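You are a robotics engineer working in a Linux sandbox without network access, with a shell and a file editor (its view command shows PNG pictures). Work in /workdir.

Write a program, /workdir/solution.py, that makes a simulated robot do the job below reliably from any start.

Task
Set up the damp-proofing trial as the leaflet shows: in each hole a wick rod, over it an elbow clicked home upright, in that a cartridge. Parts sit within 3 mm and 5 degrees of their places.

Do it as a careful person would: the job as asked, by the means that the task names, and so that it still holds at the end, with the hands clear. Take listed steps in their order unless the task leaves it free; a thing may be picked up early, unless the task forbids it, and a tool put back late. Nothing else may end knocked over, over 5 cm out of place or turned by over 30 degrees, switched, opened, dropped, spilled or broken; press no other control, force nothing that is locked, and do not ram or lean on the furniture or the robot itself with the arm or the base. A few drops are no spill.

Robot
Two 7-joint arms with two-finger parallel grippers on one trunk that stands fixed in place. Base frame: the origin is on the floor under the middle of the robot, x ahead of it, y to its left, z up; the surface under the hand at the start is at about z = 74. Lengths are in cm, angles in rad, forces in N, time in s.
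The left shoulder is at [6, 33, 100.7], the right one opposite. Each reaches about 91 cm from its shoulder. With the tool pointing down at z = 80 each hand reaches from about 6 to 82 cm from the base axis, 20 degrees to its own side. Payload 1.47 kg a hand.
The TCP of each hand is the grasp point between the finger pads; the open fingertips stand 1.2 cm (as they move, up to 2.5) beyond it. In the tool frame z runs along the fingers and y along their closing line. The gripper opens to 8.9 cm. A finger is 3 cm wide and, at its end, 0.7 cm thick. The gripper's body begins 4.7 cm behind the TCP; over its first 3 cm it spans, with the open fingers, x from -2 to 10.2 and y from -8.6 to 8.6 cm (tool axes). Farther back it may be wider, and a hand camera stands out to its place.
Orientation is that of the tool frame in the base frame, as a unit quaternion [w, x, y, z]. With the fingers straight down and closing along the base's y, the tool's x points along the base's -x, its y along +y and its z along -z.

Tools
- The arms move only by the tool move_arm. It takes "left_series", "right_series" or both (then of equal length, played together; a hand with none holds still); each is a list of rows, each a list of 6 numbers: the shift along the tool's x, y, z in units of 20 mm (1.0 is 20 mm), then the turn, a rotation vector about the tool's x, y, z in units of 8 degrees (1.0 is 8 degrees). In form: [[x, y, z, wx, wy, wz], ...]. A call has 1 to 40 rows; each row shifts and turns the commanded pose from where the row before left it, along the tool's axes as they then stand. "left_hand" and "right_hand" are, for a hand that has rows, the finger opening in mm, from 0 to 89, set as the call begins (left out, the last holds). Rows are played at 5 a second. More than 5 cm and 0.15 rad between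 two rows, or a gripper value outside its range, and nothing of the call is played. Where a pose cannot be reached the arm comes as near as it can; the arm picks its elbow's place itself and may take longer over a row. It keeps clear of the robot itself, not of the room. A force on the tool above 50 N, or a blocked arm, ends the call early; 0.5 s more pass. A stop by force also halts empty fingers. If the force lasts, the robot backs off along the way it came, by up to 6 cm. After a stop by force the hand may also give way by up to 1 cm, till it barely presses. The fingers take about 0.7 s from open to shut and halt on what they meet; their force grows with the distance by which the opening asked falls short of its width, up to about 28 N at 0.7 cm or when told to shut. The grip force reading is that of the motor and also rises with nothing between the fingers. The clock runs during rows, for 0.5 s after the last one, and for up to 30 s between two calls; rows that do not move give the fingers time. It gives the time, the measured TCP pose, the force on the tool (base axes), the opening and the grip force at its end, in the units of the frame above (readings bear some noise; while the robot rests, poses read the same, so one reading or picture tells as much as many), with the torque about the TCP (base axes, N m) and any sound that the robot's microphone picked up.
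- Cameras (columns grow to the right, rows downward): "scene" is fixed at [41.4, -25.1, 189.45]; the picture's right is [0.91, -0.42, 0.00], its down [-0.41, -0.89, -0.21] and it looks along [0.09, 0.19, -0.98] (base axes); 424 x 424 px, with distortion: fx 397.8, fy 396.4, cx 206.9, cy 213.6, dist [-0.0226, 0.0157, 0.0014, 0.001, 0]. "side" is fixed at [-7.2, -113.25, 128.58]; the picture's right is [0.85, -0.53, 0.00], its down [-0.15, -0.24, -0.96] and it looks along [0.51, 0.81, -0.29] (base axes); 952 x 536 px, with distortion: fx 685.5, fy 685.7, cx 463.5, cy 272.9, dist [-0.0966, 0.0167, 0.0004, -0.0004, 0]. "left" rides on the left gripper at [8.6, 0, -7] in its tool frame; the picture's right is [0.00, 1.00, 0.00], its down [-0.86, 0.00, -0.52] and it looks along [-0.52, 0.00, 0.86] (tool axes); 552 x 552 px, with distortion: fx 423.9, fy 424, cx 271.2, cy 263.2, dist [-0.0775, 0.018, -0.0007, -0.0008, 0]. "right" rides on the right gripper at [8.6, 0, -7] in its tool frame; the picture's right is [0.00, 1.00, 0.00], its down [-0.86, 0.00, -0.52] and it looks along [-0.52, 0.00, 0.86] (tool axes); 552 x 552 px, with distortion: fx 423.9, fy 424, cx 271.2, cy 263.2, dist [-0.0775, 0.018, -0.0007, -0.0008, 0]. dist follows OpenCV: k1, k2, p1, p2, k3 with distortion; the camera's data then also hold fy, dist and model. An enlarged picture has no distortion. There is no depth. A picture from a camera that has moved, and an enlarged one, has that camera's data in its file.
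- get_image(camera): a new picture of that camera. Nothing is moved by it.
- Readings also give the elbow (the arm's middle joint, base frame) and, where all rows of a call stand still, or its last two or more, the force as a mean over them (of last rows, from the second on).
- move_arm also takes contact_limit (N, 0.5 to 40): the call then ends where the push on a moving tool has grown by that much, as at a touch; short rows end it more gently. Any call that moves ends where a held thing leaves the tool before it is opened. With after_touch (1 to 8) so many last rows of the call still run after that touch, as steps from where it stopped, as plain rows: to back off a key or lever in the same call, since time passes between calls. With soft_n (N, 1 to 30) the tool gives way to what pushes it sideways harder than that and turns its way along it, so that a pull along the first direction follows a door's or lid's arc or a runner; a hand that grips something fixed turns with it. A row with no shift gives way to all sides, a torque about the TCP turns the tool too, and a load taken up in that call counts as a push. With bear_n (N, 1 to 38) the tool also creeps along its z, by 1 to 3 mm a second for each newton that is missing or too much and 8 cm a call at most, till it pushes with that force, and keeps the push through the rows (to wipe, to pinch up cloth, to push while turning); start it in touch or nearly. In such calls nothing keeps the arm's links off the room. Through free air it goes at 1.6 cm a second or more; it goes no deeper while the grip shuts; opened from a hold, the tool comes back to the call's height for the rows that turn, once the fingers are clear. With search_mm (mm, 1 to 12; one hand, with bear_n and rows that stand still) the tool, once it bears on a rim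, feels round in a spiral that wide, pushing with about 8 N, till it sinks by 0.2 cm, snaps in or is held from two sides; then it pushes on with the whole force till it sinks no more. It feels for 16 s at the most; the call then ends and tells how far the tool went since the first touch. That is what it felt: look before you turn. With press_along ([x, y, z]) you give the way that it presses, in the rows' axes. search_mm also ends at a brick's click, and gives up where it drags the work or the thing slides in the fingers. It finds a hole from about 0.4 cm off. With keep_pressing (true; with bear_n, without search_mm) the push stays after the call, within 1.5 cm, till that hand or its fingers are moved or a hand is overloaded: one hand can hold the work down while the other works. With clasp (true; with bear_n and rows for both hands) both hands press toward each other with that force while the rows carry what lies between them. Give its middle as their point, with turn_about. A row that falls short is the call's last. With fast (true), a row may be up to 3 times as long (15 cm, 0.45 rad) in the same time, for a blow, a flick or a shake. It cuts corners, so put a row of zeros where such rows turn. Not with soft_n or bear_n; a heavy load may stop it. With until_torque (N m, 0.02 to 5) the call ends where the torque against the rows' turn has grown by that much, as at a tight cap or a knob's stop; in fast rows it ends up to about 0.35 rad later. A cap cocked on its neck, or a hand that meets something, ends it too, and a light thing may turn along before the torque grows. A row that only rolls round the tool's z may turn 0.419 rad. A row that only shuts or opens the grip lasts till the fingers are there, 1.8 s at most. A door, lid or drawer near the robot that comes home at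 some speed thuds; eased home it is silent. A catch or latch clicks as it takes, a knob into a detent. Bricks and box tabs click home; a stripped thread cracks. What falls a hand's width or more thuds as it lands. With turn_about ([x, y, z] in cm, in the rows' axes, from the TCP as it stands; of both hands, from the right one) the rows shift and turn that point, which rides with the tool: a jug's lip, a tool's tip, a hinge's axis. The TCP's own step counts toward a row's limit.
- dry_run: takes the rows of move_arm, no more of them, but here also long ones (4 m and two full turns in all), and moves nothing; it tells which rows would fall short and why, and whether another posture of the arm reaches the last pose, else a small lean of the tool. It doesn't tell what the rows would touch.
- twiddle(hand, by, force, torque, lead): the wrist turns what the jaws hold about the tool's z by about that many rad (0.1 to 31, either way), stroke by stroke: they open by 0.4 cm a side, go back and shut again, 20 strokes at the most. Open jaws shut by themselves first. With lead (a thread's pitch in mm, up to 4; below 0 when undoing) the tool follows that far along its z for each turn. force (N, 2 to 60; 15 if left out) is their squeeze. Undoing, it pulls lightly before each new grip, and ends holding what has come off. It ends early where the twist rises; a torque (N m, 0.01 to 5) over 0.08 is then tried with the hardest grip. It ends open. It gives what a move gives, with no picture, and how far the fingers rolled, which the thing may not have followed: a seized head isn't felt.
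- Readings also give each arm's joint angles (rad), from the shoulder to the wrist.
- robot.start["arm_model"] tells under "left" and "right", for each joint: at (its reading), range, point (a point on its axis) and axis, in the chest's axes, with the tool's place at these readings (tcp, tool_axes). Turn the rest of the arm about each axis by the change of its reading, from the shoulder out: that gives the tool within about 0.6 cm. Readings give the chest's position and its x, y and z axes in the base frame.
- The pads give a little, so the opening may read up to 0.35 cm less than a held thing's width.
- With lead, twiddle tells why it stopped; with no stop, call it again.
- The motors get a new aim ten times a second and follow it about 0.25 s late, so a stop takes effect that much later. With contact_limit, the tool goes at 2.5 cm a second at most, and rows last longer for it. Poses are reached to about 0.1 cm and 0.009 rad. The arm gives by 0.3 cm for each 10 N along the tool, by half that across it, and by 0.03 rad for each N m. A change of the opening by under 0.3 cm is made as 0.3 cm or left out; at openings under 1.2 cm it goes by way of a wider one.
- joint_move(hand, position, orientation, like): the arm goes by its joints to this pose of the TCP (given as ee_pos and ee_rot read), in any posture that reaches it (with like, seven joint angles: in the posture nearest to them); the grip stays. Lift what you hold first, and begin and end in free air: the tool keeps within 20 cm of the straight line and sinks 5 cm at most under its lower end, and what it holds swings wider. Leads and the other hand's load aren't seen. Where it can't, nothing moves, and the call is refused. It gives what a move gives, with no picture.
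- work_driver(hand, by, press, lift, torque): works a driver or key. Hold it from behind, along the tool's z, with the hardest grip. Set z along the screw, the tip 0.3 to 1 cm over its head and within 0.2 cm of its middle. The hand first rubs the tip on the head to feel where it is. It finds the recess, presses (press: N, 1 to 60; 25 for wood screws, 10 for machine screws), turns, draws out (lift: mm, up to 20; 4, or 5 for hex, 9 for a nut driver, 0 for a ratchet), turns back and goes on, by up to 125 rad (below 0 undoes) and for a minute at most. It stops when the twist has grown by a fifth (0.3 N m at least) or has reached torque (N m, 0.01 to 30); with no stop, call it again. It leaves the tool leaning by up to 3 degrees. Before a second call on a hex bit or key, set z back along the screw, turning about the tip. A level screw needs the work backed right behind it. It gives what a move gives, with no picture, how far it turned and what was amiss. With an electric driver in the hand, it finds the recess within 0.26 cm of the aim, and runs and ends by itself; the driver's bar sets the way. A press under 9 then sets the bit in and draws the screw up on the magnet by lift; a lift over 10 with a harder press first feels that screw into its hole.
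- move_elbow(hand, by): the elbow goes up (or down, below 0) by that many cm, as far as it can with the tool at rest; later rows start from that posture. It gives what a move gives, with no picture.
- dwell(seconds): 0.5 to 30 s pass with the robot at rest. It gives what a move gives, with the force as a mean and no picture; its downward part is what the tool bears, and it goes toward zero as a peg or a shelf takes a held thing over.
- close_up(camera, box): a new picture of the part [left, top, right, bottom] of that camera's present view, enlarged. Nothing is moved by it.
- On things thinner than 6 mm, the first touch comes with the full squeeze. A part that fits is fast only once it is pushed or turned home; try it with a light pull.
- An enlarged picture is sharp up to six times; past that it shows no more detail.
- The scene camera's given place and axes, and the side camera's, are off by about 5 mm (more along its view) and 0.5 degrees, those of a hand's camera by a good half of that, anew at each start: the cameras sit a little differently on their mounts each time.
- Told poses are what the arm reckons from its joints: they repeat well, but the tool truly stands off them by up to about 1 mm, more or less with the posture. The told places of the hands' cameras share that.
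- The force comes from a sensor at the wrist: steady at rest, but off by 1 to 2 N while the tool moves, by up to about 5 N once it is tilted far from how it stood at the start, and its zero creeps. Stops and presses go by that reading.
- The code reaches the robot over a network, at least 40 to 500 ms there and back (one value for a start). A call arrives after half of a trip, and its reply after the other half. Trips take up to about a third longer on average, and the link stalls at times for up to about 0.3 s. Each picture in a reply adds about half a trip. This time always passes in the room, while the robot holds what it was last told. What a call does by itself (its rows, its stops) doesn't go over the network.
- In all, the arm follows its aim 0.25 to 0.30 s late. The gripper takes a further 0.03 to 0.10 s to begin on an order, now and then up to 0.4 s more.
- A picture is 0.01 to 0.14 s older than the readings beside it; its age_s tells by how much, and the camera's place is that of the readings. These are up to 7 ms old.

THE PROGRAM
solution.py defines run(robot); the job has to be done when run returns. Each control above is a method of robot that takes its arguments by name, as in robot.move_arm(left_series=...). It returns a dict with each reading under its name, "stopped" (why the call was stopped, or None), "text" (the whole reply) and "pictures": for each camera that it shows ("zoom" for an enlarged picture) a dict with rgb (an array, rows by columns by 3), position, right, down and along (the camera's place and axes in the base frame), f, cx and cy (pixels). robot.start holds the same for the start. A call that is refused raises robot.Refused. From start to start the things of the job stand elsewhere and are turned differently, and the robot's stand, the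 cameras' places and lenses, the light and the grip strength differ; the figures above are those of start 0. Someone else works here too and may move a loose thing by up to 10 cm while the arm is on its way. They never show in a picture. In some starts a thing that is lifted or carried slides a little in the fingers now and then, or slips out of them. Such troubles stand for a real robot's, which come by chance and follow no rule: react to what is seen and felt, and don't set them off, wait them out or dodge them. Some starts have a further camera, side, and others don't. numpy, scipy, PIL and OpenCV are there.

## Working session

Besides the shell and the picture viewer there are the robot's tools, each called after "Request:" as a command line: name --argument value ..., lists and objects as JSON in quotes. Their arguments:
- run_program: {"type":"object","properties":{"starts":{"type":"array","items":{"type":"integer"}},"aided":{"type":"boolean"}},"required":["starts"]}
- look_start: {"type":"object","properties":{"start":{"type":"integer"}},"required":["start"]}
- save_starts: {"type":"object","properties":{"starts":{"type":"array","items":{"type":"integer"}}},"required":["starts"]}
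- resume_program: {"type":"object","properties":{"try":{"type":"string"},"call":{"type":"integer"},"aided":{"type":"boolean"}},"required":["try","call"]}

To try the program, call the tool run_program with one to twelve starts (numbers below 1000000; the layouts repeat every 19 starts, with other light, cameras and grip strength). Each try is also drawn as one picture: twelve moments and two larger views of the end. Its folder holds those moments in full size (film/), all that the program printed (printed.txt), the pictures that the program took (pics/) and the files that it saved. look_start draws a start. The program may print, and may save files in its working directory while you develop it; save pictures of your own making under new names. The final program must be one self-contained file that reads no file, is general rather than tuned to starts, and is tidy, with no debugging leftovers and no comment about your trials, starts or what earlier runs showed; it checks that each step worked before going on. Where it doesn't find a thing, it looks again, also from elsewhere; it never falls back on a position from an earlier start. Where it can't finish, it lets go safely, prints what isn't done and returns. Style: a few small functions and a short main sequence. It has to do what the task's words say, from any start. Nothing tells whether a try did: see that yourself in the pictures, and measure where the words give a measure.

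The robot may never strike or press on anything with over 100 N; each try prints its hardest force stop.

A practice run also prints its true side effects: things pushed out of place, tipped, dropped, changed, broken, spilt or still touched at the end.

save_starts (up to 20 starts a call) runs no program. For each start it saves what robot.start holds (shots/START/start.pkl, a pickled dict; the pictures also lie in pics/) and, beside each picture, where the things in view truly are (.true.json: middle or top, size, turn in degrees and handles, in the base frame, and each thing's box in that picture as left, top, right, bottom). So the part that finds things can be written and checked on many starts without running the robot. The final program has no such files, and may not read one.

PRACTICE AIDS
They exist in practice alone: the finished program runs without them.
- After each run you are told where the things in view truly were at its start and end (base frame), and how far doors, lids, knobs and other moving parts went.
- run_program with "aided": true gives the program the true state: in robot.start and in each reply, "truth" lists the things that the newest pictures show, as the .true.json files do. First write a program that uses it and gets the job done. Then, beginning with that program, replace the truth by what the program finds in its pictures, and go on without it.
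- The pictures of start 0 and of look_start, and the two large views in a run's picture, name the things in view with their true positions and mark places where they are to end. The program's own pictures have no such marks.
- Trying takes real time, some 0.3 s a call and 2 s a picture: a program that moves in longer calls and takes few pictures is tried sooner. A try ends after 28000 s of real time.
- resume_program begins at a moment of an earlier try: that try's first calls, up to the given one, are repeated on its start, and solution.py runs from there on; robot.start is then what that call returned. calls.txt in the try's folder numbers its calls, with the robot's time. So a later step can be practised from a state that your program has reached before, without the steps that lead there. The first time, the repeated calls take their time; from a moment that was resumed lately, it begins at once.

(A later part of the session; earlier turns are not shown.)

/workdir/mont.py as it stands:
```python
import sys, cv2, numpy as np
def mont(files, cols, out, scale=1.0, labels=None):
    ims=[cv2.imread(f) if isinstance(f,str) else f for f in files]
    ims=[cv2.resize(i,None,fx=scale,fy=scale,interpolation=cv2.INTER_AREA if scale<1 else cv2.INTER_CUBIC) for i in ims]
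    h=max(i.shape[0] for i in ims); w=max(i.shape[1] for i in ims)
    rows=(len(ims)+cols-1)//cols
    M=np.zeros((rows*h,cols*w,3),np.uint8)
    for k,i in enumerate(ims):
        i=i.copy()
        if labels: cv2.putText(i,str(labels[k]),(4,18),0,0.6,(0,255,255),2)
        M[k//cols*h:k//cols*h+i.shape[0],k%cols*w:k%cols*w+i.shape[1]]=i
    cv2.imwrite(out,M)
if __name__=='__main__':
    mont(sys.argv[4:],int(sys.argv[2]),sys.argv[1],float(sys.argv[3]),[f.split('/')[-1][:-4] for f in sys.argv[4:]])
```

Request:
run_program --starts '[19]' --aided true

```text
start 19: the program ran to its end; ended at 58 s after 22 calls; force stops 0; side effects: none; picture: runs/012_start19/film.png
truly, at the start (base frame, cm): wick rod middle [41.5, 13.2, 76.0], turned -88.0 degrees; fluid cartridge middle [70.7, -39.0, 81.2], turned 169.0 degrees; wick rod middle [41.7, 8.7, 76.0], turned -88.0 degrees; fluid cartridge middle [54.7, -19.8, 81.2], turned -169.0 degrees; wick rod middle [41.8, 4.4, 76.0], turned -88.0 degrees; fluid cartridge middle [53.9, -1.0, 81.2], turned 83.0 degrees; wick rod middle [41.9, -0.1, 76.0], turned -88.0 degrees; fluid cartridge middle [48.8, -45.1, 81.2], turned 31.0 degrees; wick rod middle [42.0, -4.6, 76.0], turned -88.0 degrees; fluid cartridge middle [71.8, -30.5, 81.2], turned 113.0 degrees; feed elbow middle [49.7, 45.7, 76.5], turned -114.0 degrees; feed elbow middle [41.3, 24.6, 76.5], turned -83.0 degrees; feed elbow middle [41.2, 33.1, 76.5], turned -67.0 degrees; feed elbow middle [58.9, 40.8, 76.5], turned -81.0 degrees; feed elbow middle [55.1, 22.8, 76.5], turned -72.0 degrees; wick rest middle [41.8, 4.3, 74.9], turned -88.0 degrees
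truly, at the end (base frame, cm): wick rod middle [41.5, 13.2, 76.0], turned -88.0 degrees; fluid cartridge middle [70.7, -39.0, 81.2], turned 169.0 degrees; wick rod middle [41.7, 8.7, 76.0], turned -88.0 degrees; fluid cartridge middle [54.7, -19.8, 81.2], turned -169.0 degrees; wick rod middle [41.8, 4.4, 76.0], turned -88.0 degrees; fluid cartridge middle [53.9, -1.0, 81.2], turned 83.0 degrees; wick rod middle [41.9, -0.1, 76.0], turned -88.0 degrees; fluid cartridge middle [48.8, -45.1, 81.2], turned 31.0 degrees; wick rod middle [42.0, -4.6, 76.0], turned -88.0 degrees; fluid cartridge middle [71.8, -30.5, 81.2], turned 113.0 degrees; feed elbow middle [49.7, 45.7, 76.5], turned -114.0 degrees; feed elbow middle [41.3, 24.6, 76.5], turned -83.0 degrees; feed elbow middle [41.2, 33.1, 76.5], turned -67.0 degrees; feed elbow middle [58.9, 40.8, 76.5], turned -81.0 degrees; feed elbow middle [55.1, 22.8, 76.5], turned -72.0 degrees; wick rest middle [41.8, 4.3, 74.9], turned -88.0 degrees
r [0.12 0.13 0.03] [ 0.3 -1.  -0.5  2.2 -0.5  1.9 -2.4] 0.01 2.5 None
l [ 0.07  0.03 -0.01] [-0.8 -0.5  0.3  2.   0.   1.7  2.6] 0.01 9.1 None
l [0.01 0.03 0.02] [ 0.8 -0.4 -0.2  2.   0.   1.7 -2.5] 0.02 16.3 None
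l [ 0.02 -0.01 -0.04] [ 0.2  0.  -0.2  1.7 -0.1  1.6  2.8] 0.05 23.7 None
l [ 0.   -0.01  0.  ] [ 0.7 -0.8 -0.2  2.8 -0.5  0.8 -2.4] 0.01 30.9 None
l [ 0.03 -0.05 -0.01] [ 1.2 -0.1 -0.2  2.2 -0.7  1.  -1.5] 0.05 33.3 None
l [-0.07  0.01  0.06] [ 0.3 -1.  -0.5  2.2 -0.5  1.9 -2.4] 0.01 35.7 None
r [ 0.01 -0.01  0.02] [-0.7 -0.5  0.3  2.1  0.1  1.7  2.7] 0.02 43.1 None
r [-0.03 -0.01  0.02] [ 0.9 -0.3 -0.2  1.9  0.   1.7 -2.5] 0.06 50.2 None
r [ 0.07 -0.05  0.  ] [-0.1  0.3  0.3  1.4 -0.1  1.6 -2.9] 0.01 52.8 None
r [0.   0.03 0.  ] [ 1.  -0.6 -0.2  2.6 -0.6  0.8 -2. ] 0.02 55.7 None
r [0.   0.04 0.02] [ 1.3  0.1 -0.2  1.9 -0.6  1.1 -1.5] 0.13 57.8 None
```

```bash
cd /workdir; D=$(ls -d runs/* | tail -1); ls $D; P=$D/pics; F=($(ls $P/*.png | grep -v 000_)); python3 mont.py v/a.png 5 0.7 ${F[@]}
```

```text
calls.txt
film
film.png
log.pkl
pics
printed.txt
solution.py
```

View /workdir/v/a.png

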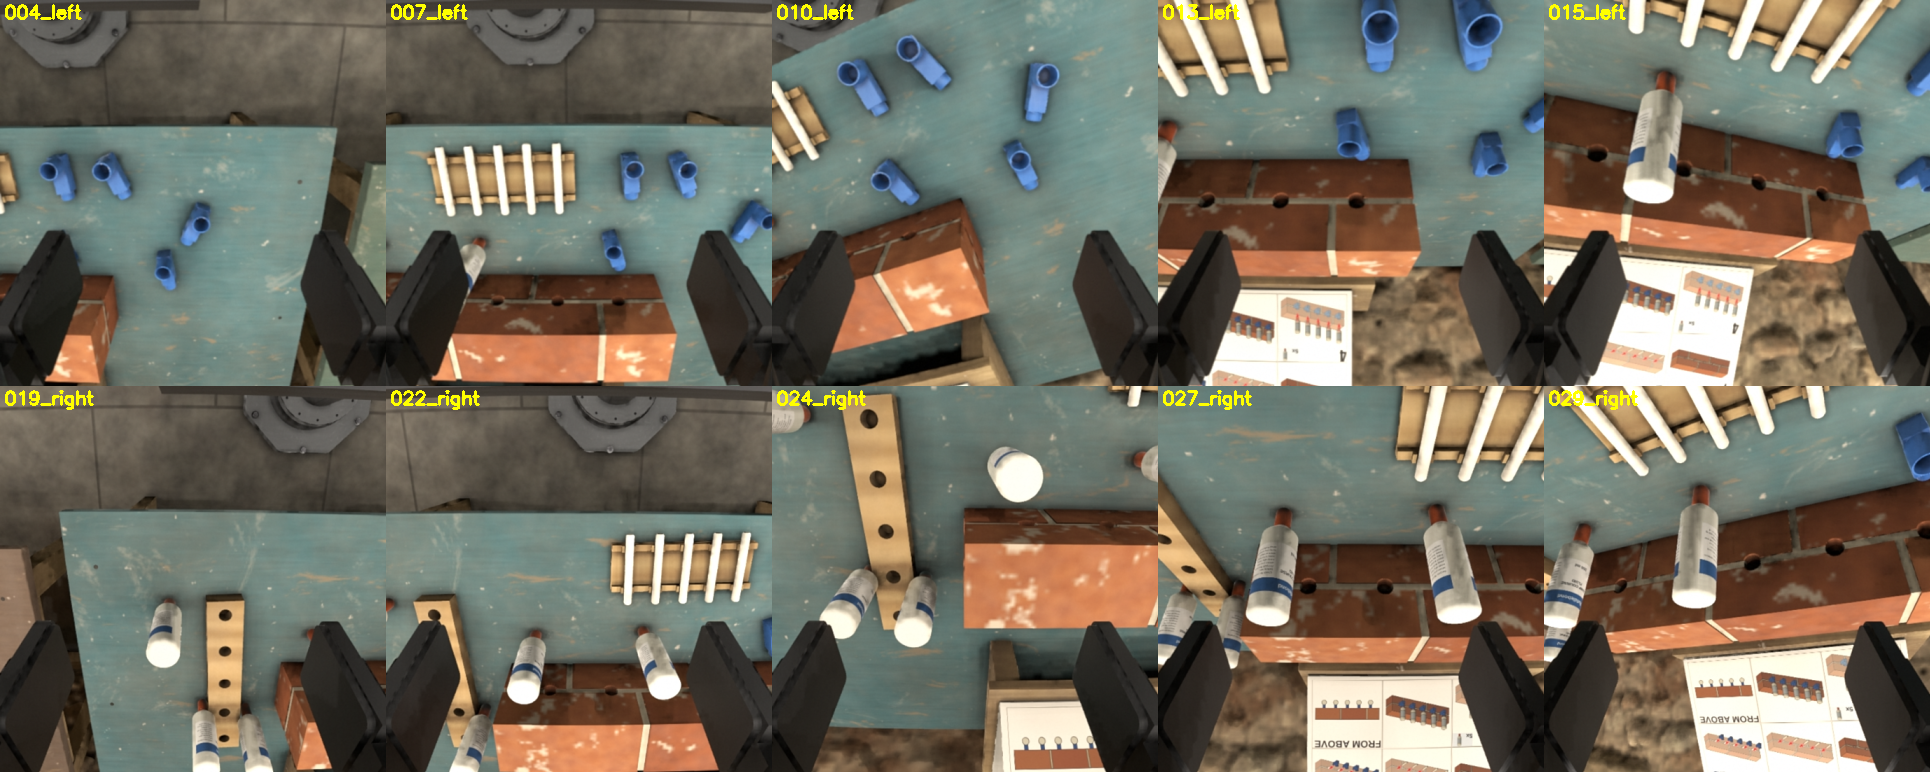

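```bash
cd /workdir; sed -i "/print(h\[0\]/d" src/collect.py; cat src/a_geom.py src/kin_tmp.py src/collect.py > solution.py
```

```text
(no output)
```

Request:
run_program --starts '[20,21,22,25,26,27,29,30,31,33,36,37]' --aided true

```text
start 20: the program ran to its end; ended at 55 s after 22 calls; force stops 0; side effects: none; picture: runs/013_start20/film.png
truly, at the start (base frame, cm): wick rod middle [30.9, 29.1, 76.0], turned -74.0 degrees; fluid cartridge middle [27.3, -25.9, 81.2], turned 77.0 degrees; wick rod middle [32.1, 24.7, 76.0], turned -74.0 degrees; fluid cartridge middle [44.6, 1.1, 81.2], turned -161.0 degrees; wick rod middle [33.3, 20.5, 76.0], turned -74.0 degrees; fluid cartridge middle [44.8, -22.1, 81.6], turned -89.0 degrees; wick rod middle [34.5, 16.2, 76.0], turned -74.0 degrees; fluid cartridge middle [41.4, -30.4, 81.2], turned 124.0 degrees; wick rod middle [35.7, 11.9, 76.0], turned -74.0 degrees; fluid cartridge middle [44.8, -11.1, 81.2], turned -66.0 degrees; feed elbow middle [34.4, 58.0, 76.5], turned -63.0 degrees; feed elbow middle [30.9, 46.2, 76.5], turned -95.0 degrees; feed elbow middle [38.8, 36.8, 76.5], turned -106.0 degrees; feed elbow middle [44.8, 51.1, 76.5], turned -86.0 degrees; feed elbow middle [40.4, 45.6, 76.5], turned -97.0 degrees; wick rest middle [33.3, 20.5, 74.9], turned -74.0 degrees
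truly, at the end (base frame, cm): wick rod middle [30.9, 29.1, 76.0], turned -74.0 degrees; fluid cartridge middle [27.3, -25.9, 81.2], turned 77.0 degrees; wick rod middle [32.1, 24.7, 76.0], turned -74.0 degrees; fluid cartridge middle [44.6, 1.1, 81.2], turned -161.0 degrees; wick rod middle [33.3, 20.5, 76.0], turned -74.0 degrees; fluid cartridge middle [44.8, -22.1, 81.6], turned -89.0 degrees; wick rod middle [34.5, 16.2, 76.0], turned -74.0 degrees; fluid cartridge middle [41.4, -30.4, 81.2], turned 124.0 degrees; wick rod middle [35.7, 11.9, 76.0], turned -74.0 degrees; fluid cartridge middle [44.8, -11.1, 81.2], turned -66.0 degrees; feed elbow middle [34.4, 58.0, 76.5], turned -63.0 degrees; feed elbow middle [30.9, 46.2, 76.5], turned -95.0 degrees; feed elbow middle [38.8, 36.8, 76.5], turned -106.0 degrees; feed elbow middle [44.8, 51.1, 76.5], turned -86.0 degrees; feed elbow middle [40.4, 45.6, 76.5], turned -97.0 degrees; wick rest middle [33.3, 20.5, 74.9], turned -74.0 degrees

start 21: the program ran to its end; ended at 54 s after 22 calls; force stops 0; side effects: none; picture: runs/013_start21/film.png
truly, at the start (base frame, cm): wick rod middle [39.4, 14.7, 76.0], turned -101.0 degrees; fluid cartridge middle [43.2, -14.8, 81.2], turned 63.0 degrees; wick rod middle [38.5, 10.3, 76.0], turned -101.0 degrees; fluid cartridge middle [35.2, -17.4, 81.2], turned -39.0 degrees; wick rod middle [37.7, 6.0, 76.0], turned -101.0 degrees; fluid cartridge middle [68.4, -9.2, 81.2], turned -88.0 degrees; wick rod middle [36.8, 1.6, 76.0], turned -101.0 degrees; fluid cartridge middle [45.1, -8.3, 76.1], turned 91.0 degrees; wick rod middle [35.9, -2.8, 76.0], turned -101.0 degrees; fluid cartridge middle [46.3, -41.0, 81.2], turned -60.0 degrees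; feed elbow middle [45.1, 49.6, 76.5], turned -111.0 degrees; feed elbow middle [37.8, 37.7, 76.5], turned -74.0 degrees; feed elbow middle [41.2, 25.9, 76.5], turned -99.0 degrees; feed elbow middle [58.8, 41.0, 76.5], turned -73.0 degrees; feed elbow middle [49.4, 32.0, 76.5], turned -102.0 degrees; cartridge block middle [49.0, -33.0, 75.4], turned -90.0 degrees
truly, at the end (base frame, cm): wick rod middle [39.4, 14.7, 76.0], turned -101.0 degrees; fluid cartridge middle [43.2, -14.8, 81.2], turned 63.0 degrees; wick rod middle [38.5, 10.3, 76.0], turned -101.0 degrees; fluid cartridge middle [35.2, -17.4, 81.2], turned -39.0 degrees; wick rod middle [37.7, 6.0, 76.0], turned -101.0 degrees; fluid cartridge middle [68.4, -9.2, 81.2], turned -88.0 degrees; wick rod middle [36.8, 1.6, 76.0], turned -101.0 degrees; fluid cartridge middle [45.1, -8.3, 76.1], turned 91.0 degrees; wick rod middle [35.9, -2.8, 76.0], turned -101.0 degrees; fluid cartridge middle [46.3, -41.0, 81.2], turned -60.0 degrees; feed elbow middle [45.1, 49.6, 76.5], turned -111.0 degrees; feed elbow middle [37.8, 37.7, 76.5], turned -74.0 degrees; feed elbow middle [41.2, 25.9, 76.5], turned -99.0 degrees; feed elbow middle [58.8, 41.0, 76.5], turned -73.0 degrees; feed elbow middle [49.4, 32.0, 76.5], turned -102.0 degrees; wick rest middle [37.7, 5.9, 74.9], turned -101.0 degrees

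start 22: the program ran to its end; ended at 54 s after 22 calls; force stops 0; side effects: none; picture: runs/013_start22/film.png
truly, at the start (base frame, cm): wick rod middle [45.6, 12.4, 76.0], turned -92.0 degrees; fluid cartridge middle [55.8, 6.8, 81.2], turned 33.0 degrees; wick rod middle [45.4, 7.9, 76.0], turned -92.0 degrees; fluid cartridge middle [46.2, -14.4, 81.2], turned 8.0 degrees; wick rod middle [45.2, 3.5, 76.0], turned -92.0 degrees; fluid cartridge middle [53.5, -11.3, 81.2], turned -6.0 degrees; wick rod middle [45.1, -1.0, 76.0], turned -92.0 degrees; fluid cartridge middle [44.6, -31.9, 81.2], turned 90.0 degrees; wick rod middle [44.9, -5.5, 76.0], turned -92.0 degrees; fluid cartridge middle [65.7, -17.4, 81.2], turned 33.0 degrees; feed elbow middle [50.8, 58.6, 76.5], turned -60.0 degrees; feed elbow middle [40.5, 49.4, 76.5], turned -116.0 degrees; feed elbow middle [40.8, 36.3, 76.5], turned -103.0 degrees; feed elbow middle [64.6, 54.5, 76.5], turned -77.0 degrees; feed elbow middle [60.1, 44.5, 76.5], turned -76.0 degrees; cartridge block middle [54.0, -23.0, 75.4], turned -90.0 degrees
truly, at the end (base frame, cm): wick rod middle [45.6, 12.4, 76.0], turned -92.0 degrees; fluid cartridge middle [55.8, 6.8, 81.2], turned 33.0 degrees; wick rod middle [45.4, 7.9, 76.0], turned -92.0 degrees; fluid cartridge middle [46.2, -14.4, 81.2], turned 8.0 degrees; wick rod middle [45.2, 3.5, 76.0], turned -92.0 degrees; fluid cartridge middle [53.5, -11.3, 81.2], turned -6.0 degrees; wick rod middle [45.1, -1.0, 76.0], turned -92.0 degrees; fluid cartridge middle [44.6, -31.9, 81.2], turned 90.0 degrees; wick rod middle [44.9, -5.5, 76.0], turned -92.0 degrees; fluid cartridge middle [65.7, -17.4, 81.2], turned 33.0 degrees; feed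 elbow middle [50.8, 58.6, 76.5], turned -60.0 degrees; feed elbow middle [40.5, 49.4, 76.5], turned -116.0 degrees; feed elbow middle [40.8, 36.3, 76.5], turned -103.0 degrees; feed elbow middle [64.6, 54.5, 76.5], turned -77.0 degrees; feed elbow middle [60.1, 44.5, 76.5], turned -76.0 degrees; wick rest middle [45.2, 3.4, 74.9], turned -92.0 degrees

start 25: the program ran to its end; ended at 56 s after 22 calls; force stops 0; side effects: none; picture: runs/013_start25/film.png
truly, at the start (base frame, cm): wick rod middle [39.9, 21.8, 76.0], turned -122.0 degrees; fluid cartridge middle [26.2, -35.0, 81.2], turned -172.0 degrees; wick rod middle [37.6, 18.0, 76.0], turned -122.0 degrees; fluid cartridge middle [66.9, -20.2, 81.2], turned 36.0 degrees; wick rod middle [35.3, 14.3, 76.0], turned -122.0 degrees; fluid cartridge middle [68.5, -34.8, 81.2], turned 27.0 degrees; wick rod middle [32.9, 10.5, 76.0], turned -122.0 degrees; fluid cartridge middle [55.2, -26.9, 81.2], turned 23.0 degrees; wick rod middle [30.5, 6.7, 76.0], turned -122.0 degrees; fluid cartridge middle [42.3, -18.1, 81.2], turned 153.0 degrees; feed elbow middle [43.9, 45.8, 76.5], turned -82.0 degrees; feed elbow middle [30.0, 36.4, 76.5], turned -93.0 degrees; feed elbow middle [29.8, 30.2, 76.5], turned -80.0 degrees; feed elbow middle [51.6, 40.3, 76.5], turned -96.0 degrees; feed elbow middle [40.7, 35.0, 76.5], turned -102.0 degrees; wick rest middle [35.2, 14.2, 74.9], turned -122.0 degrees
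truly, at the end (base frame, cm): wick rod middle [39.9, 21.8, 76.0], turned -122.0 degrees; fluid cartridge middle [26.2, -35.0, 81.2], turned -172.0 degrees; wick rod middle [37.6, 18.0, 76.0], turned -122.0 degrees; fluid cartridge middle [66.9, -20.2, 81.2], turned 36.0 degrees; wick rod middle [35.3, 14.3, 76.0], turned -122.0 degrees; fluid cartridge middle [68.5, -34.8, 81.2], turned 27.0 degrees; wick rod middle [32.9, 10.5, 76.0], turned -122.0 degrees; fluid cartridge middle [55.2, -26.9, 81.2], turned 23.0 degrees; wick rod middle [30.5, 6.7, 76.0], turned -122.0 degrees; fluid cartridge middle [42.3, -18.1, 81.2], turned 153.0 degrees; feed elbow middle [43.9, 45.8, 76.5], turned -82.0 degrees; feed elbow middle [30.0, 36.4, 76.5], turned -93.0 degrees; feed elbow middle [29.8, 30.2, 76.5], turned -80.0 degrees; feed elbow middle [51.6, 40.3, 76.5], turned -96.0 degrees; feed elbow middle [40.7, 35.0, 76.5], turned -102.0 degrees; wick rest middle [35.2, 14.2, 74.9], turned -122.0 degrees

start 26: the program ran to its end; ended at 56 s after 22 calls; force stops 0; side effects: none; picture: runs/013_start26/film.png
truly, at the start (base frame, cm): wick rod middle [35.8, 13.7, 76.0], turned -72.0 degrees; fluid cartridge middle [29.0, -31.3, 81.2], turned 14.0 degrees; wick rod middle [37.2, 9.4, 76.0], turned -72.0 degrees; fluid cartridge middle [66.4, -5.4, 81.2], turned -33.0 degrees; wick rod middle [38.6, 5.3, 76.0], turned -72.0 degrees; fluid cartridge middle [32.1, -16.7, 81.2], turned -84.0 degrees; wick rod middle [39.9, 1.0, 76.0], turned -72.0 degrees; fluid cartridge middle [78.7, -28.2, 81.2], turned 1.0 degrees; wick rod middle [41.3, -3.3, 76.0], turned -72.0 degrees; fluid cartridge middle [39.6, -19.7, 81.2], turned -178.0 degrees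; feed elbow middle [30.5, 44.6, 76.5], turned -116.0 degrees; feed elbow middle [42.5, 27.5, 76.5], turned -87.0 degrees; feed elbow middle [32.2, 35.4, 76.5], turned -113.0 degrees; feed elbow middle [55.8, 35.7, 76.5], turned -94.0 degrees; feed elbow middle [46.6, 36.3, 76.5], turned -83.0 degrees; wick rest middle [38.6, 5.2, 74.9], turned -72.0 degrees
truly, at the end (base frame, cm): wick rod middle [35.8, 13.7, 76.0], turned -72.0 degrees; fluid cartridge middle [29.0, -31.3, 81.2], turned 14.0 degrees; wick rod middle [37.2, 9.4, 76.0], turned -72.0 degrees; fluid cartridge middle [66.4, -5.4, 81.2], turned -33.0 degrees; wick rod middle [38.6, 5.3, 76.0], turned -72.0 degrees; fluid cartridge middle [32.1, -16.7, 81.2], turned -84.0 degrees; wick rod middle [39.9, 1.0, 76.0], turned -72.0 degrees; fluid cartridge middle [78.7, -28.2, 81.2], turned 1.0 degrees; wick rod middle [41.3, -3.3, 76.0], turned -72.0 degrees; fluid cartridge middle [39.6, -19.7, 81.2], turned -178.0 degrees; feed elbow middle [30.5, 44.6, 76.5], turned -116.0 degrees; feed elbow middle [42.5, 27.5, 76.5], turned -87.0 degrees; feed elbow middle [32.2, 35.4, 76.5], turned -113.0 degrees; feed elbow middle [55.8, 35.7, 76.5], turned -94.0 degrees; feed elbow middle [46.6, 36.3, 76.5], turned -83.0 degrees; wick rest middle [38.6, 5.2, 74.9], turned -72.0 degrees

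start 27: the program ran to its end; ended at 54 s after 22 calls; force stops 0; side effects: none; picture: runs/013_start27/film.png
truly, at the start (base frame, cm): wick rod middle [35.9, 6.6, 76.0], turned -82.0 degrees; fluid cartridge middle [65.8, -49.3, 81.2], turned -50.0 degrees; wick rod middle [36.5, 2.2, 76.0], turned -82.0 degrees; fluid cartridge middle [72.6, -30.4, 81.2], turned 55.0 degrees; wick rod middle [37.1, -2.2, 76.0], turned -82.0 degrees; fluid cartridge middle [48.7, -7.2, 81.2], turned -47.0 degrees; wick rod middle [37.8, -6.6, 76.0], turned -82.0 degrees; fluid cartridge middle [46.8, -50.3, 81.2], turned -140.0 degrees; wick rod middle [38.5, -11.1, 76.0], turned -82.0 degrees; fluid cartridge middle [35.3, -47.7, 81.2], turned -11.0 degrees; feed elbow middle [46.1, 40.0, 76.5], turned -63.0 degrees; feed elbow middle [35.6, 30.4, 76.5], turned -104.0 degrees; feed elbow middle [39.9, 17.4, 76.5], turned -114.0 degrees; feed elbow middle [50.0, 33.0, 76.5], turned -89.0 degrees; feed elbow middle [49.2, 19.1, 76.5], turned -79.0 degrees; wick rest middle [37.2, -2.2, 74.9], turned -82.0 degrees
truly, at the end (base frame, cm): wick rod middle [35.9, 6.6, 76.0], turned -82.0 degrees; fluid cartridge middle [65.8, -49.3, 81.2], turned -50.0 degrees; wick rod middle [36.5, 2.2, 76.0], turned -82.0 degrees; fluid cartridge middle [72.6, -30.4, 81.2], turned 55.0 degrees; wick rod middle [37.1, -2.2, 76.0], turned -82.0 degrees; fluid cartridge middle [48.7, -7.2, 81.2], turned -47.0 degrees; wick rod middle [37.8, -6.6, 76.0], turned -82.0 degrees; fluid cartridge middle [46.8, -50.3, 81.2], turned -140.0 degrees; wick rod middle [38.5, -11.1, 76.0], turned -82.0 degrees; fluid cartridge middle [35.3, -47.7, 81.2], turned -11.0 degrees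; feed elbow middle [46.1, 40.0, 76.5], turned -63.0 degrees; feed elbow middle [35.6, 30.4, 76.5], turned -104.0 degrees; feed elbow middle [39.9, 17.4, 76.5], turned -114.0 degrees; feed elbow middle [50.0, 33.0, 76.5], turned -89.0 degrees; feed elbow middle [49.2, 19.1, 76.5], turned -79.0 degrees; wick rest middle [37.2, -2.2, 74.9], turned -82.0 degrees

start 29: the program ran to its end; ended at 53 s after 22 calls; force stops 0; side effects: none; picture: runs/013_start29/film.png
truly, at the start (base frame, cm): wick rod middle [41.2, 29.3, 76.0], turned -89.0 degrees; fluid cartridge middle [77.4, -12.0, 81.2], turned -129.0 degrees; wick rod middle [41.3, 24.8, 76.0], turned -89.0 degrees; fluid cartridge middle [55.5, 23.3, 81.2], turned -158.0 degrees; wick rod middle [41.4, 20.4, 76.0], turned -89.0 degrees; fluid cartridge middle [76.1, 3.1, 81.2], turned 83.0 degrees; wick rod middle [41.4, 15.9, 76.0], turned -89.0 degrees; fluid cartridge middle [55.9, 12.4, 81.2], turned 114.0 degrees; wick rod middle [41.5, 11.4, 76.0], turned -89.0 degrees; fluid cartridge middle [54.1, -29.1, 81.2], turned -103.0 degrees; feed elbow middle [45.9, 62.0, 76.5], turned -119.0 degrees; feed elbow middle [43.8, 38.4, 76.5], turned -118.0 degrees; feed elbow middle [43.7, 48.1, 76.5], turned -89.0 degrees; feed elbow middle [66.5, 59.6, 76.5], turned -120.0 degrees; feed elbow middle [54.9, 46.1, 76.5], turned -73.0 degrees; cartridge block middle [54.0, -18.0, 75.4], turned -90.0 degrees
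truly, at the end (base frame, cm): wick rod middle [41.2, 29.3, 76.0], turned -89.0 degrees; fluid cartridge middle [77.4, -12.0, 81.2], turned -129.0 degrees; wick rod middle [41.3, 24.8, 76.0], turned -89.0 degrees; fluid cartridge middle [55.5, 23.3, 81.2], turned -158.0 degrees; wick rod middle [41.4, 20.4, 76.0], turned -89.0 degrees; fluid cartridge middle [76.1, 3.1, 81.2], turned 83.0 degrees; wick rod middle [41.4, 15.9, 76.0], turned -89.0 degrees; fluid cartridge middle [55.9, 12.4, 81.2], turned 114.0 degrees; wick rod middle [41.5, 11.4, 76.0], turned -89.0 degrees; fluid cartridge middle [54.1, -29.1, 81.2], turned -103.0 degrees; feed elbow middle [45.9, 62.0, 76.5], turned -119.0 degrees; feed elbow middle [43.8, 38.4, 76.5], turned -118.0 degrees; feed elbow middle [43.7, 48.1, 76.5], turned -89.0 degrees; feed elbow middle [66.5, 59.6, 76.5], turned -120.0 degrees; feed elbow middle [54.9, 46.1, 76.5], turned -73.0 degrees; wick rest middle [41.4, 20.4, 74.9], turned -89.0 degrees

start 30: the program ran to its end; ended at 55 s after 22 calls; force stops 0; side effects: none; picture: runs/013_start30/film.png
truly, at the start (base frame, cm): wick rod middle [24.7, 14.0, 76.0], turned -82.0 degrees; fluid cartridge middle [38.6, -9.3, 81.2], turned -104.0 degrees; wick rod middle [25.3, 9.6, 76.0], turned -82.0 degrees; fluid cartridge middle [46.9, -45.9, 81.2], turned -175.0 degrees; wick rod middle [25.9, 5.3, 76.0], turned -82.0 degrees; fluid cartridge middle [32.1, -46.3, 81.2], turned -40.0 degrees; wick rod middle [26.5, 0.8, 76.0], turned -82.0 degrees; fluid cartridge middle [63.8, -29.9, 81.2], turned 46.0 degrees; wick rod middle [27.2, -3.6, 76.0], turned -82.0 degrees; fluid cartridge middle [37.1, -23.0, 81.2], turned 143.0 degrees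; feed elbow middle [37.0, 45.5, 76.5], turned -112.0 degrees; feed elbow middle [34.2, 39.2, 76.5], turned -78.0 degrees; feed elbow middle [27.1, 27.8, 76.5], turned -70.0 degrees; feed elbow middle [49.7, 36.2, 76.5], turned -73.0 degrees; feed elbow middle [40.1, 33.4, 76.5], turned -93.0 degrees; wick rest middle [25.9, 5.2, 74.9], turned -82.0 degrees
truly, at the end (base frame, cm): wick rod middle [24.7, 14.0, 76.0], turned -82.0 degrees; fluid cartridge middle [38.6, -9.3, 81.2], turned -104.0 degrees; wick rod middle [25.3, 9.6, 76.0], turned -82.0 degrees; fluid cartridge middle [46.9, -45.9, 81.2], turned -175.0 degrees; wick rod middle [25.9, 5.3, 76.0], turned -82.0 degrees; fluid cartridge middle [32.1, -46.3, 81.2], turned -40.0 degrees; wick rod middle [26.5, 0.8, 76.0], turned -82.0 degrees; fluid cartridge middle [63.8, -29.9, 81.2], turned 46.0 degrees; wick rod middle [27.2, -3.6, 76.0], turned -82.0 degrees; fluid cartridge middle [37.1, -23.0, 81.2], turned 143.0 degrees; feed elbow middle [37.0, 45.5, 76.5], turned -112.0 degrees; feed elbow middle [34.2, 39.2, 76.5], turned -78.0 degrees; feed elbow middle [27.1, 27.8, 76.5], turned -70.0 degrees; feed elbow middle [49.7, 36.2, 76.5], turned -73.0 degrees; feed elbow middle [40.1, 33.4, 76.5], turned -93.0 degrees; wick rest middle [25.9, 5.2, 74.9], turned -82.0 degrees

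start 31: the program ran to its end; ended at 67 s after 22 calls; force stops 0; side effects: none; picture: runs/013_start31/film.png
truly, at the start (base frame, cm): wick rod middle [34.8, 32.9, 76.0], turned -98.0 degrees; fluid cartridge middle [44.3, -9.1, 81.2], turned 163.0 degrees; wick rod middle [34.2, 28.5, 76.0], turned -98.0 degrees; fluid cartridge middle [30.0, -7.0, 81.2], turned 134.0 degrees; wick rod middle [33.6, 24.2, 76.0], turned -98.0 degrees; fluid cartridge middle [48.2, -33.5, 81.2], turned 112.0 degrees; wick rod middle [33.0, 19.7, 76.0], turned -98.0 degrees; fluid cartridge middle [32.0, -34.6, 81.2], turned -113.0 degrees; wick rod middle [32.4, 15.2, 76.0], turned -98.0 degrees; fluid cartridge middle [33.8, -15.9, 81.2], turned 20.0 degrees; feed elbow middle [35.7, 58.8, 76.5], turned -75.0 degrees; feed elbow middle [30.0, 50.0, 76.5], turned -97.0 degrees; feed elbow middle [31.5, 43.6, 76.5], turned -100.0 degrees; feed elbow middle [56.1, 53.6, 76.5], turned -123.0 degrees; feed elbow middle [41.4, 40.8, 76.5], turned -94.0 degrees; wick rest middle [33.6, 24.1, 74.9], turned -98.0 degrees
truly, at the end (base frame, cm): wick rod middle [34.8, 32.9, 76.0], turned -98.0 degrees; fluid cartridge middle [44.3, -9.1, 81.2], turned 163.0 degrees; wick rod middle [34.2, 28.5, 76.0], turned -98.0 degrees; fluid cartridge middle [30.0, -7.0, 81.2], turned 134.0 degrees; wick rod middle [33.6, 24.2, 76.0], turned -98.0 degrees; fluid cartridge middle [48.2, -33.5, 81.2], turned 112.0 degrees; wick rod middle [33.0, 19.7, 76.0], turned -98.0 degrees; fluid cartridge middle [32.0, -34.6, 81.2], turned -113.0 degrees; wick rod middle [32.4, 15.2, 76.0], turned -98.0 degrees; fluid cartridge middle [33.8, -15.9, 81.2], turned 20.0 degrees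; feed elbow middle [35.7, 58.8, 76.5], turned -75.0 degrees; feed elbow middle [30.0, 50.0, 76.5], turned -97.0 degrees; feed elbow middle [31.5, 43.6, 76.5], turned -100.0 degrees; feed elbow middle [56.1, 53.6, 76.5], turned -123.0 degrees; feed elbow middle [41.4, 40.8, 76.5], turned -94.0 degrees; wick rest middle [33.6, 24.1, 74.9], turned -98.0 degrees

start 33: the program ran to its end; ended at 64 s after 22 calls; force stops 0; side effects: none; picture: runs/013_start33/film.png
truly, at the start (base frame, cm): wick rod middle [44.8, 18.9, 76.0], turned -83.0 degrees; fluid cartridge middle [44.4, -47.7, 81.2], turned -142.0 degrees; wick rod middle [45.3, 14.4, 76.0], turned -83.0 degrees; fluid cartridge middle [53.4, -24.1, 81.2], turned 71.0 degrees; wick rod middle [45.8, 10.1, 76.0], turned -83.0 degrees; fluid cartridge middle [70.7, -30.8, 81.2], turned -109.0 degrees; wick rod middle [46.4, 5.6, 76.0], turned -83.0 degrees; fluid cartridge middle [51.8, -9.3, 81.2], turned 76.0 degrees; wick rod middle [46.9, 1.2, 76.0], turned -83.0 degrees; fluid cartridge middle [46.0, -21.6, 81.2], turned -99.0 degrees; feed elbow middle [38.5, 40.1, 76.5], turned -105.0 degrees; feed elbow middle [35.8, 32.2, 76.5], turned -96.0 degrees; feed elbow middle [34.7, 24.6, 76.5], turned -64.0 degrees; feed elbow middle [51.1, 35.2, 76.5], turned -94.0 degrees; feed elbow middle [48.1, 25.8, 76.5], turned -101.0 degrees; wick rest middle [45.8, 10.0, 74.9], turned -83.0 degrees
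truly, at the end (base frame, cm): wick rod middle [44.8, 18.9, 76.0], turned -83.0 degrees; fluid cartridge middle [44.4, -47.7, 81.2], turned -142.0 degrees; wick rod middle [45.3, 14.4, 76.0], turned -83.0 degrees; fluid cartridge middle [53.4, -24.1, 81.2], turned 71.0 degrees; wick rod middle [45.8, 10.1, 76.0], turned -83.0 degrees; fluid cartridge middle [70.7, -30.8, 81.2], turned -109.0 degrees; wick rod middle [46.4, 5.6, 76.0], turned -83.0 degrees; fluid cartridge middle [51.8, -9.3, 81.2], turned 76.0 degrees; wick rod middle [46.9, 1.2, 76.0], turned -83.0 degrees; fluid cartridge middle [46.0, -21.6, 81.2], turned -99.0 degrees; feed elbow middle [38.5, 40.1, 76.5], turned -105.0 degrees; feed elbow middle [35.8, 32.2, 76.5], turned -96.0 degrees; feed elbow middle [34.7, 24.6, 76.5], turned -64.0 degrees; feed elbow middle [51.1, 35.2, 76.5], turned -94.0 degrees; feed elbow middle [48.1, 25.8, 76.5], turned -101.0 degrees; wick rest middle [45.8, 10.0, 74.9], turned -83.0 degrees

start 36: the program ran to its end; ended at 55 s after 22 calls; force stops 0; side effects: none; picture: runs/013_start36/film.png
truly, at the start (base frame, cm): wick rod middle [46.7, 21.5, 76.0], turned -109.0 degrees; fluid cartridge middle [58.2, -37.0, 81.2], turned 31.0 degrees; wick rod middle [45.2, 17.2, 76.0], turned -109.0 degrees; fluid cartridge middle [45.9, -40.4, 81.2], turned -29.0 degrees; wick rod middle [43.8, 13.1, 76.0], turned -109.0 degrees; fluid cartridge middle [55.6, -4.8, 81.2], turned 103.0 degrees; wick rod middle [42.4, 8.8, 76.0], turned -109.0 degrees; fluid cartridge middle [51.8, -15.9, 81.2], turned -48.0 degrees; wick rod middle [40.9, 4.5, 76.0], turned -109.0 degrees; fluid cartridge middle [74.4, -31.7, 81.2], turned -13.0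 degrees; feed elbow middle [53.9, 56.6, 76.5], turned -84.0 degrees; feed elbow middle [41.8, 46.1, 76.5], turned -103.0 degrees; feed elbow middle [41.2, 34.4, 76.5], turned -78.0 degrees; feed elbow middle [57.8, 46.9, 76.5], turned -60.0 degrees; feed elbow middle [54.2, 38.6, 76.5], turned -110.0 degrees; wick rest middle [43.8, 13.0, 74.9], turned -109.0 degrees
truly, at the end (base frame, cm): wick rod middle [46.7, 21.5, 76.0], turned -109.0 degrees; fluid cartridge middle [58.2, -37.0, 81.2], turned 31.0 degrees; wick rod middle [45.2, 17.2, 76.0], turned -109.0 degrees; fluid cartridge middle [45.9, -40.4, 81.2], turned -29.0 degrees; wick rod middle [43.8, 13.1, 76.0], turned -109.0 degrees; fluid cartridge middle [55.6, -4.8, 81.2], turned 103.0 degrees; wick rod middle [42.4, 8.8, 76.0], turned -109.0 degrees; fluid cartridge middle [51.8, -15.9, 81.2], turned -48.0 degrees; wick rod middle [40.9, 4.5, 76.0], turned -109.0 degrees; fluid cartridge middle [74.4, -31.7, 81.2], turned -13.0 degrees; feed elbow middle [53.9, 56.6, 76.5], turned -84.0 degrees; feed elbow middle [41.8, 46.1, 76.5], turned -103.0 degrees; feed elbow middle [41.2, 34.4, 76.5], turned -78.0 degrees; feed elbow middle [57.8, 46.9, 76.5], turned -60.0 degrees; feed elbow middle [54.2, 38.6, 76.5], turned -110.0 degrees; wick rest middle [43.8, 13.0, 74.9], turned -109.0 degrees

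start 37: the program ran to its end; ended at 53 s after 22 calls; force stops 0; side effects: none; picture: runs/013_start37/film.png
truly, at the start (base frame, cm): wick rod middle [40.0, 9.2, 76.0], turned -98.0 degrees; fluid cartridge middle [53.4, -49.1, 81.2], turned -71.0 degrees; wick rod middle [39.4, 4.7, 76.0], turned -98.0 degrees; fluid cartridge middle [36.4, -20.9, 81.2], turned -113.0 degrees; wick rod middle [38.8, 0.4, 76.0], turned -98.0 degrees; fluid cartridge middle [74.7, -33.3, 81.2], turned -105.0 degrees; wick rod middle [38.2, -4.1, 76.0], turned -98.0 degrees; fluid cartridge middle [46.1, -50.6, 81.2], turned 33.0 degrees; wick rod middle [37.6, -8.5, 76.0], turned -98.0 degrees; fluid cartridge middle [34.3, -28.5, 81.2], turned -96.0 degrees; feed elbow middle [40.9, 42.4, 76.5], turned -103.0 degrees; feed elbow middle [35.7, 35.3, 76.5], turned -82.0 degrees; feed elbow middle [45.4, 18.9, 76.5], turned -111.0 degrees; feed elbow middle [52.1, 35.6, 76.5], turned -86.0 degrees; feed elbow middle [50.8, 27.5, 76.5], turned -78.0 degrees; wick rest middle [38.8, 0.3, 74.9], turned -98.0 degrees
truly, at the end (base frame, cm): wick rod middle [40.0, 9.2, 76.0], turned -98.0 degrees; fluid cartridge middle [53.4, -49.1, 81.2], turned -71.0 degrees; wick rod middle [39.4, 4.7, 76.0], turned -98.0 degrees; fluid cartridge middle [36.4, -20.9, 81.2], turned -113.0 degrees; wick rod middle [38.8, 0.4, 76.0], turned -98.0 degrees; fluid cartridge middle [74.7, -33.3, 81.2], turned -105.0 degrees; wick rod middle [38.2, -4.1, 76.0], turned -98.0 degrees; fluid cartridge middle [46.1, -50.6, 81.2], turned 33.0 degrees; wick rod middle [37.6, -8.5, 76.0], turned -98.0 degrees; fluid cartridge middle [34.3, -28.5, 81.2], turned -96.0 degrees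; feed elbow middle [40.9, 42.4, 76.5], turned -103.0 degrees; feed elbow middle [35.7, 35.3, 76.5], turned -82.0 degrees; feed elbow middle [45.4, 18.9, 76.5], turned -111.0 degrees; feed elbow middle [52.1, 35.6, 76.5], turned -86.0 degrees; feed elbow middle [50.8, 27.5, 76.5], turned -78.0 degrees; wick rest middle [38.8, 0.3, 74.9], turned -98.0 degrees
```

```bash
cd /workdir; ls runs
```

```text
002_start0
003_start0
004_start0
005_start0
006_start0
007_start0
008_start0
009_start0
010_start0
011_start0
012_start19
013_start20
013_start21
013_start22
013_start25
013_start26
013_start27
013_start29
013_start30
013_start31
013_start33
013_start36
013_start37
```

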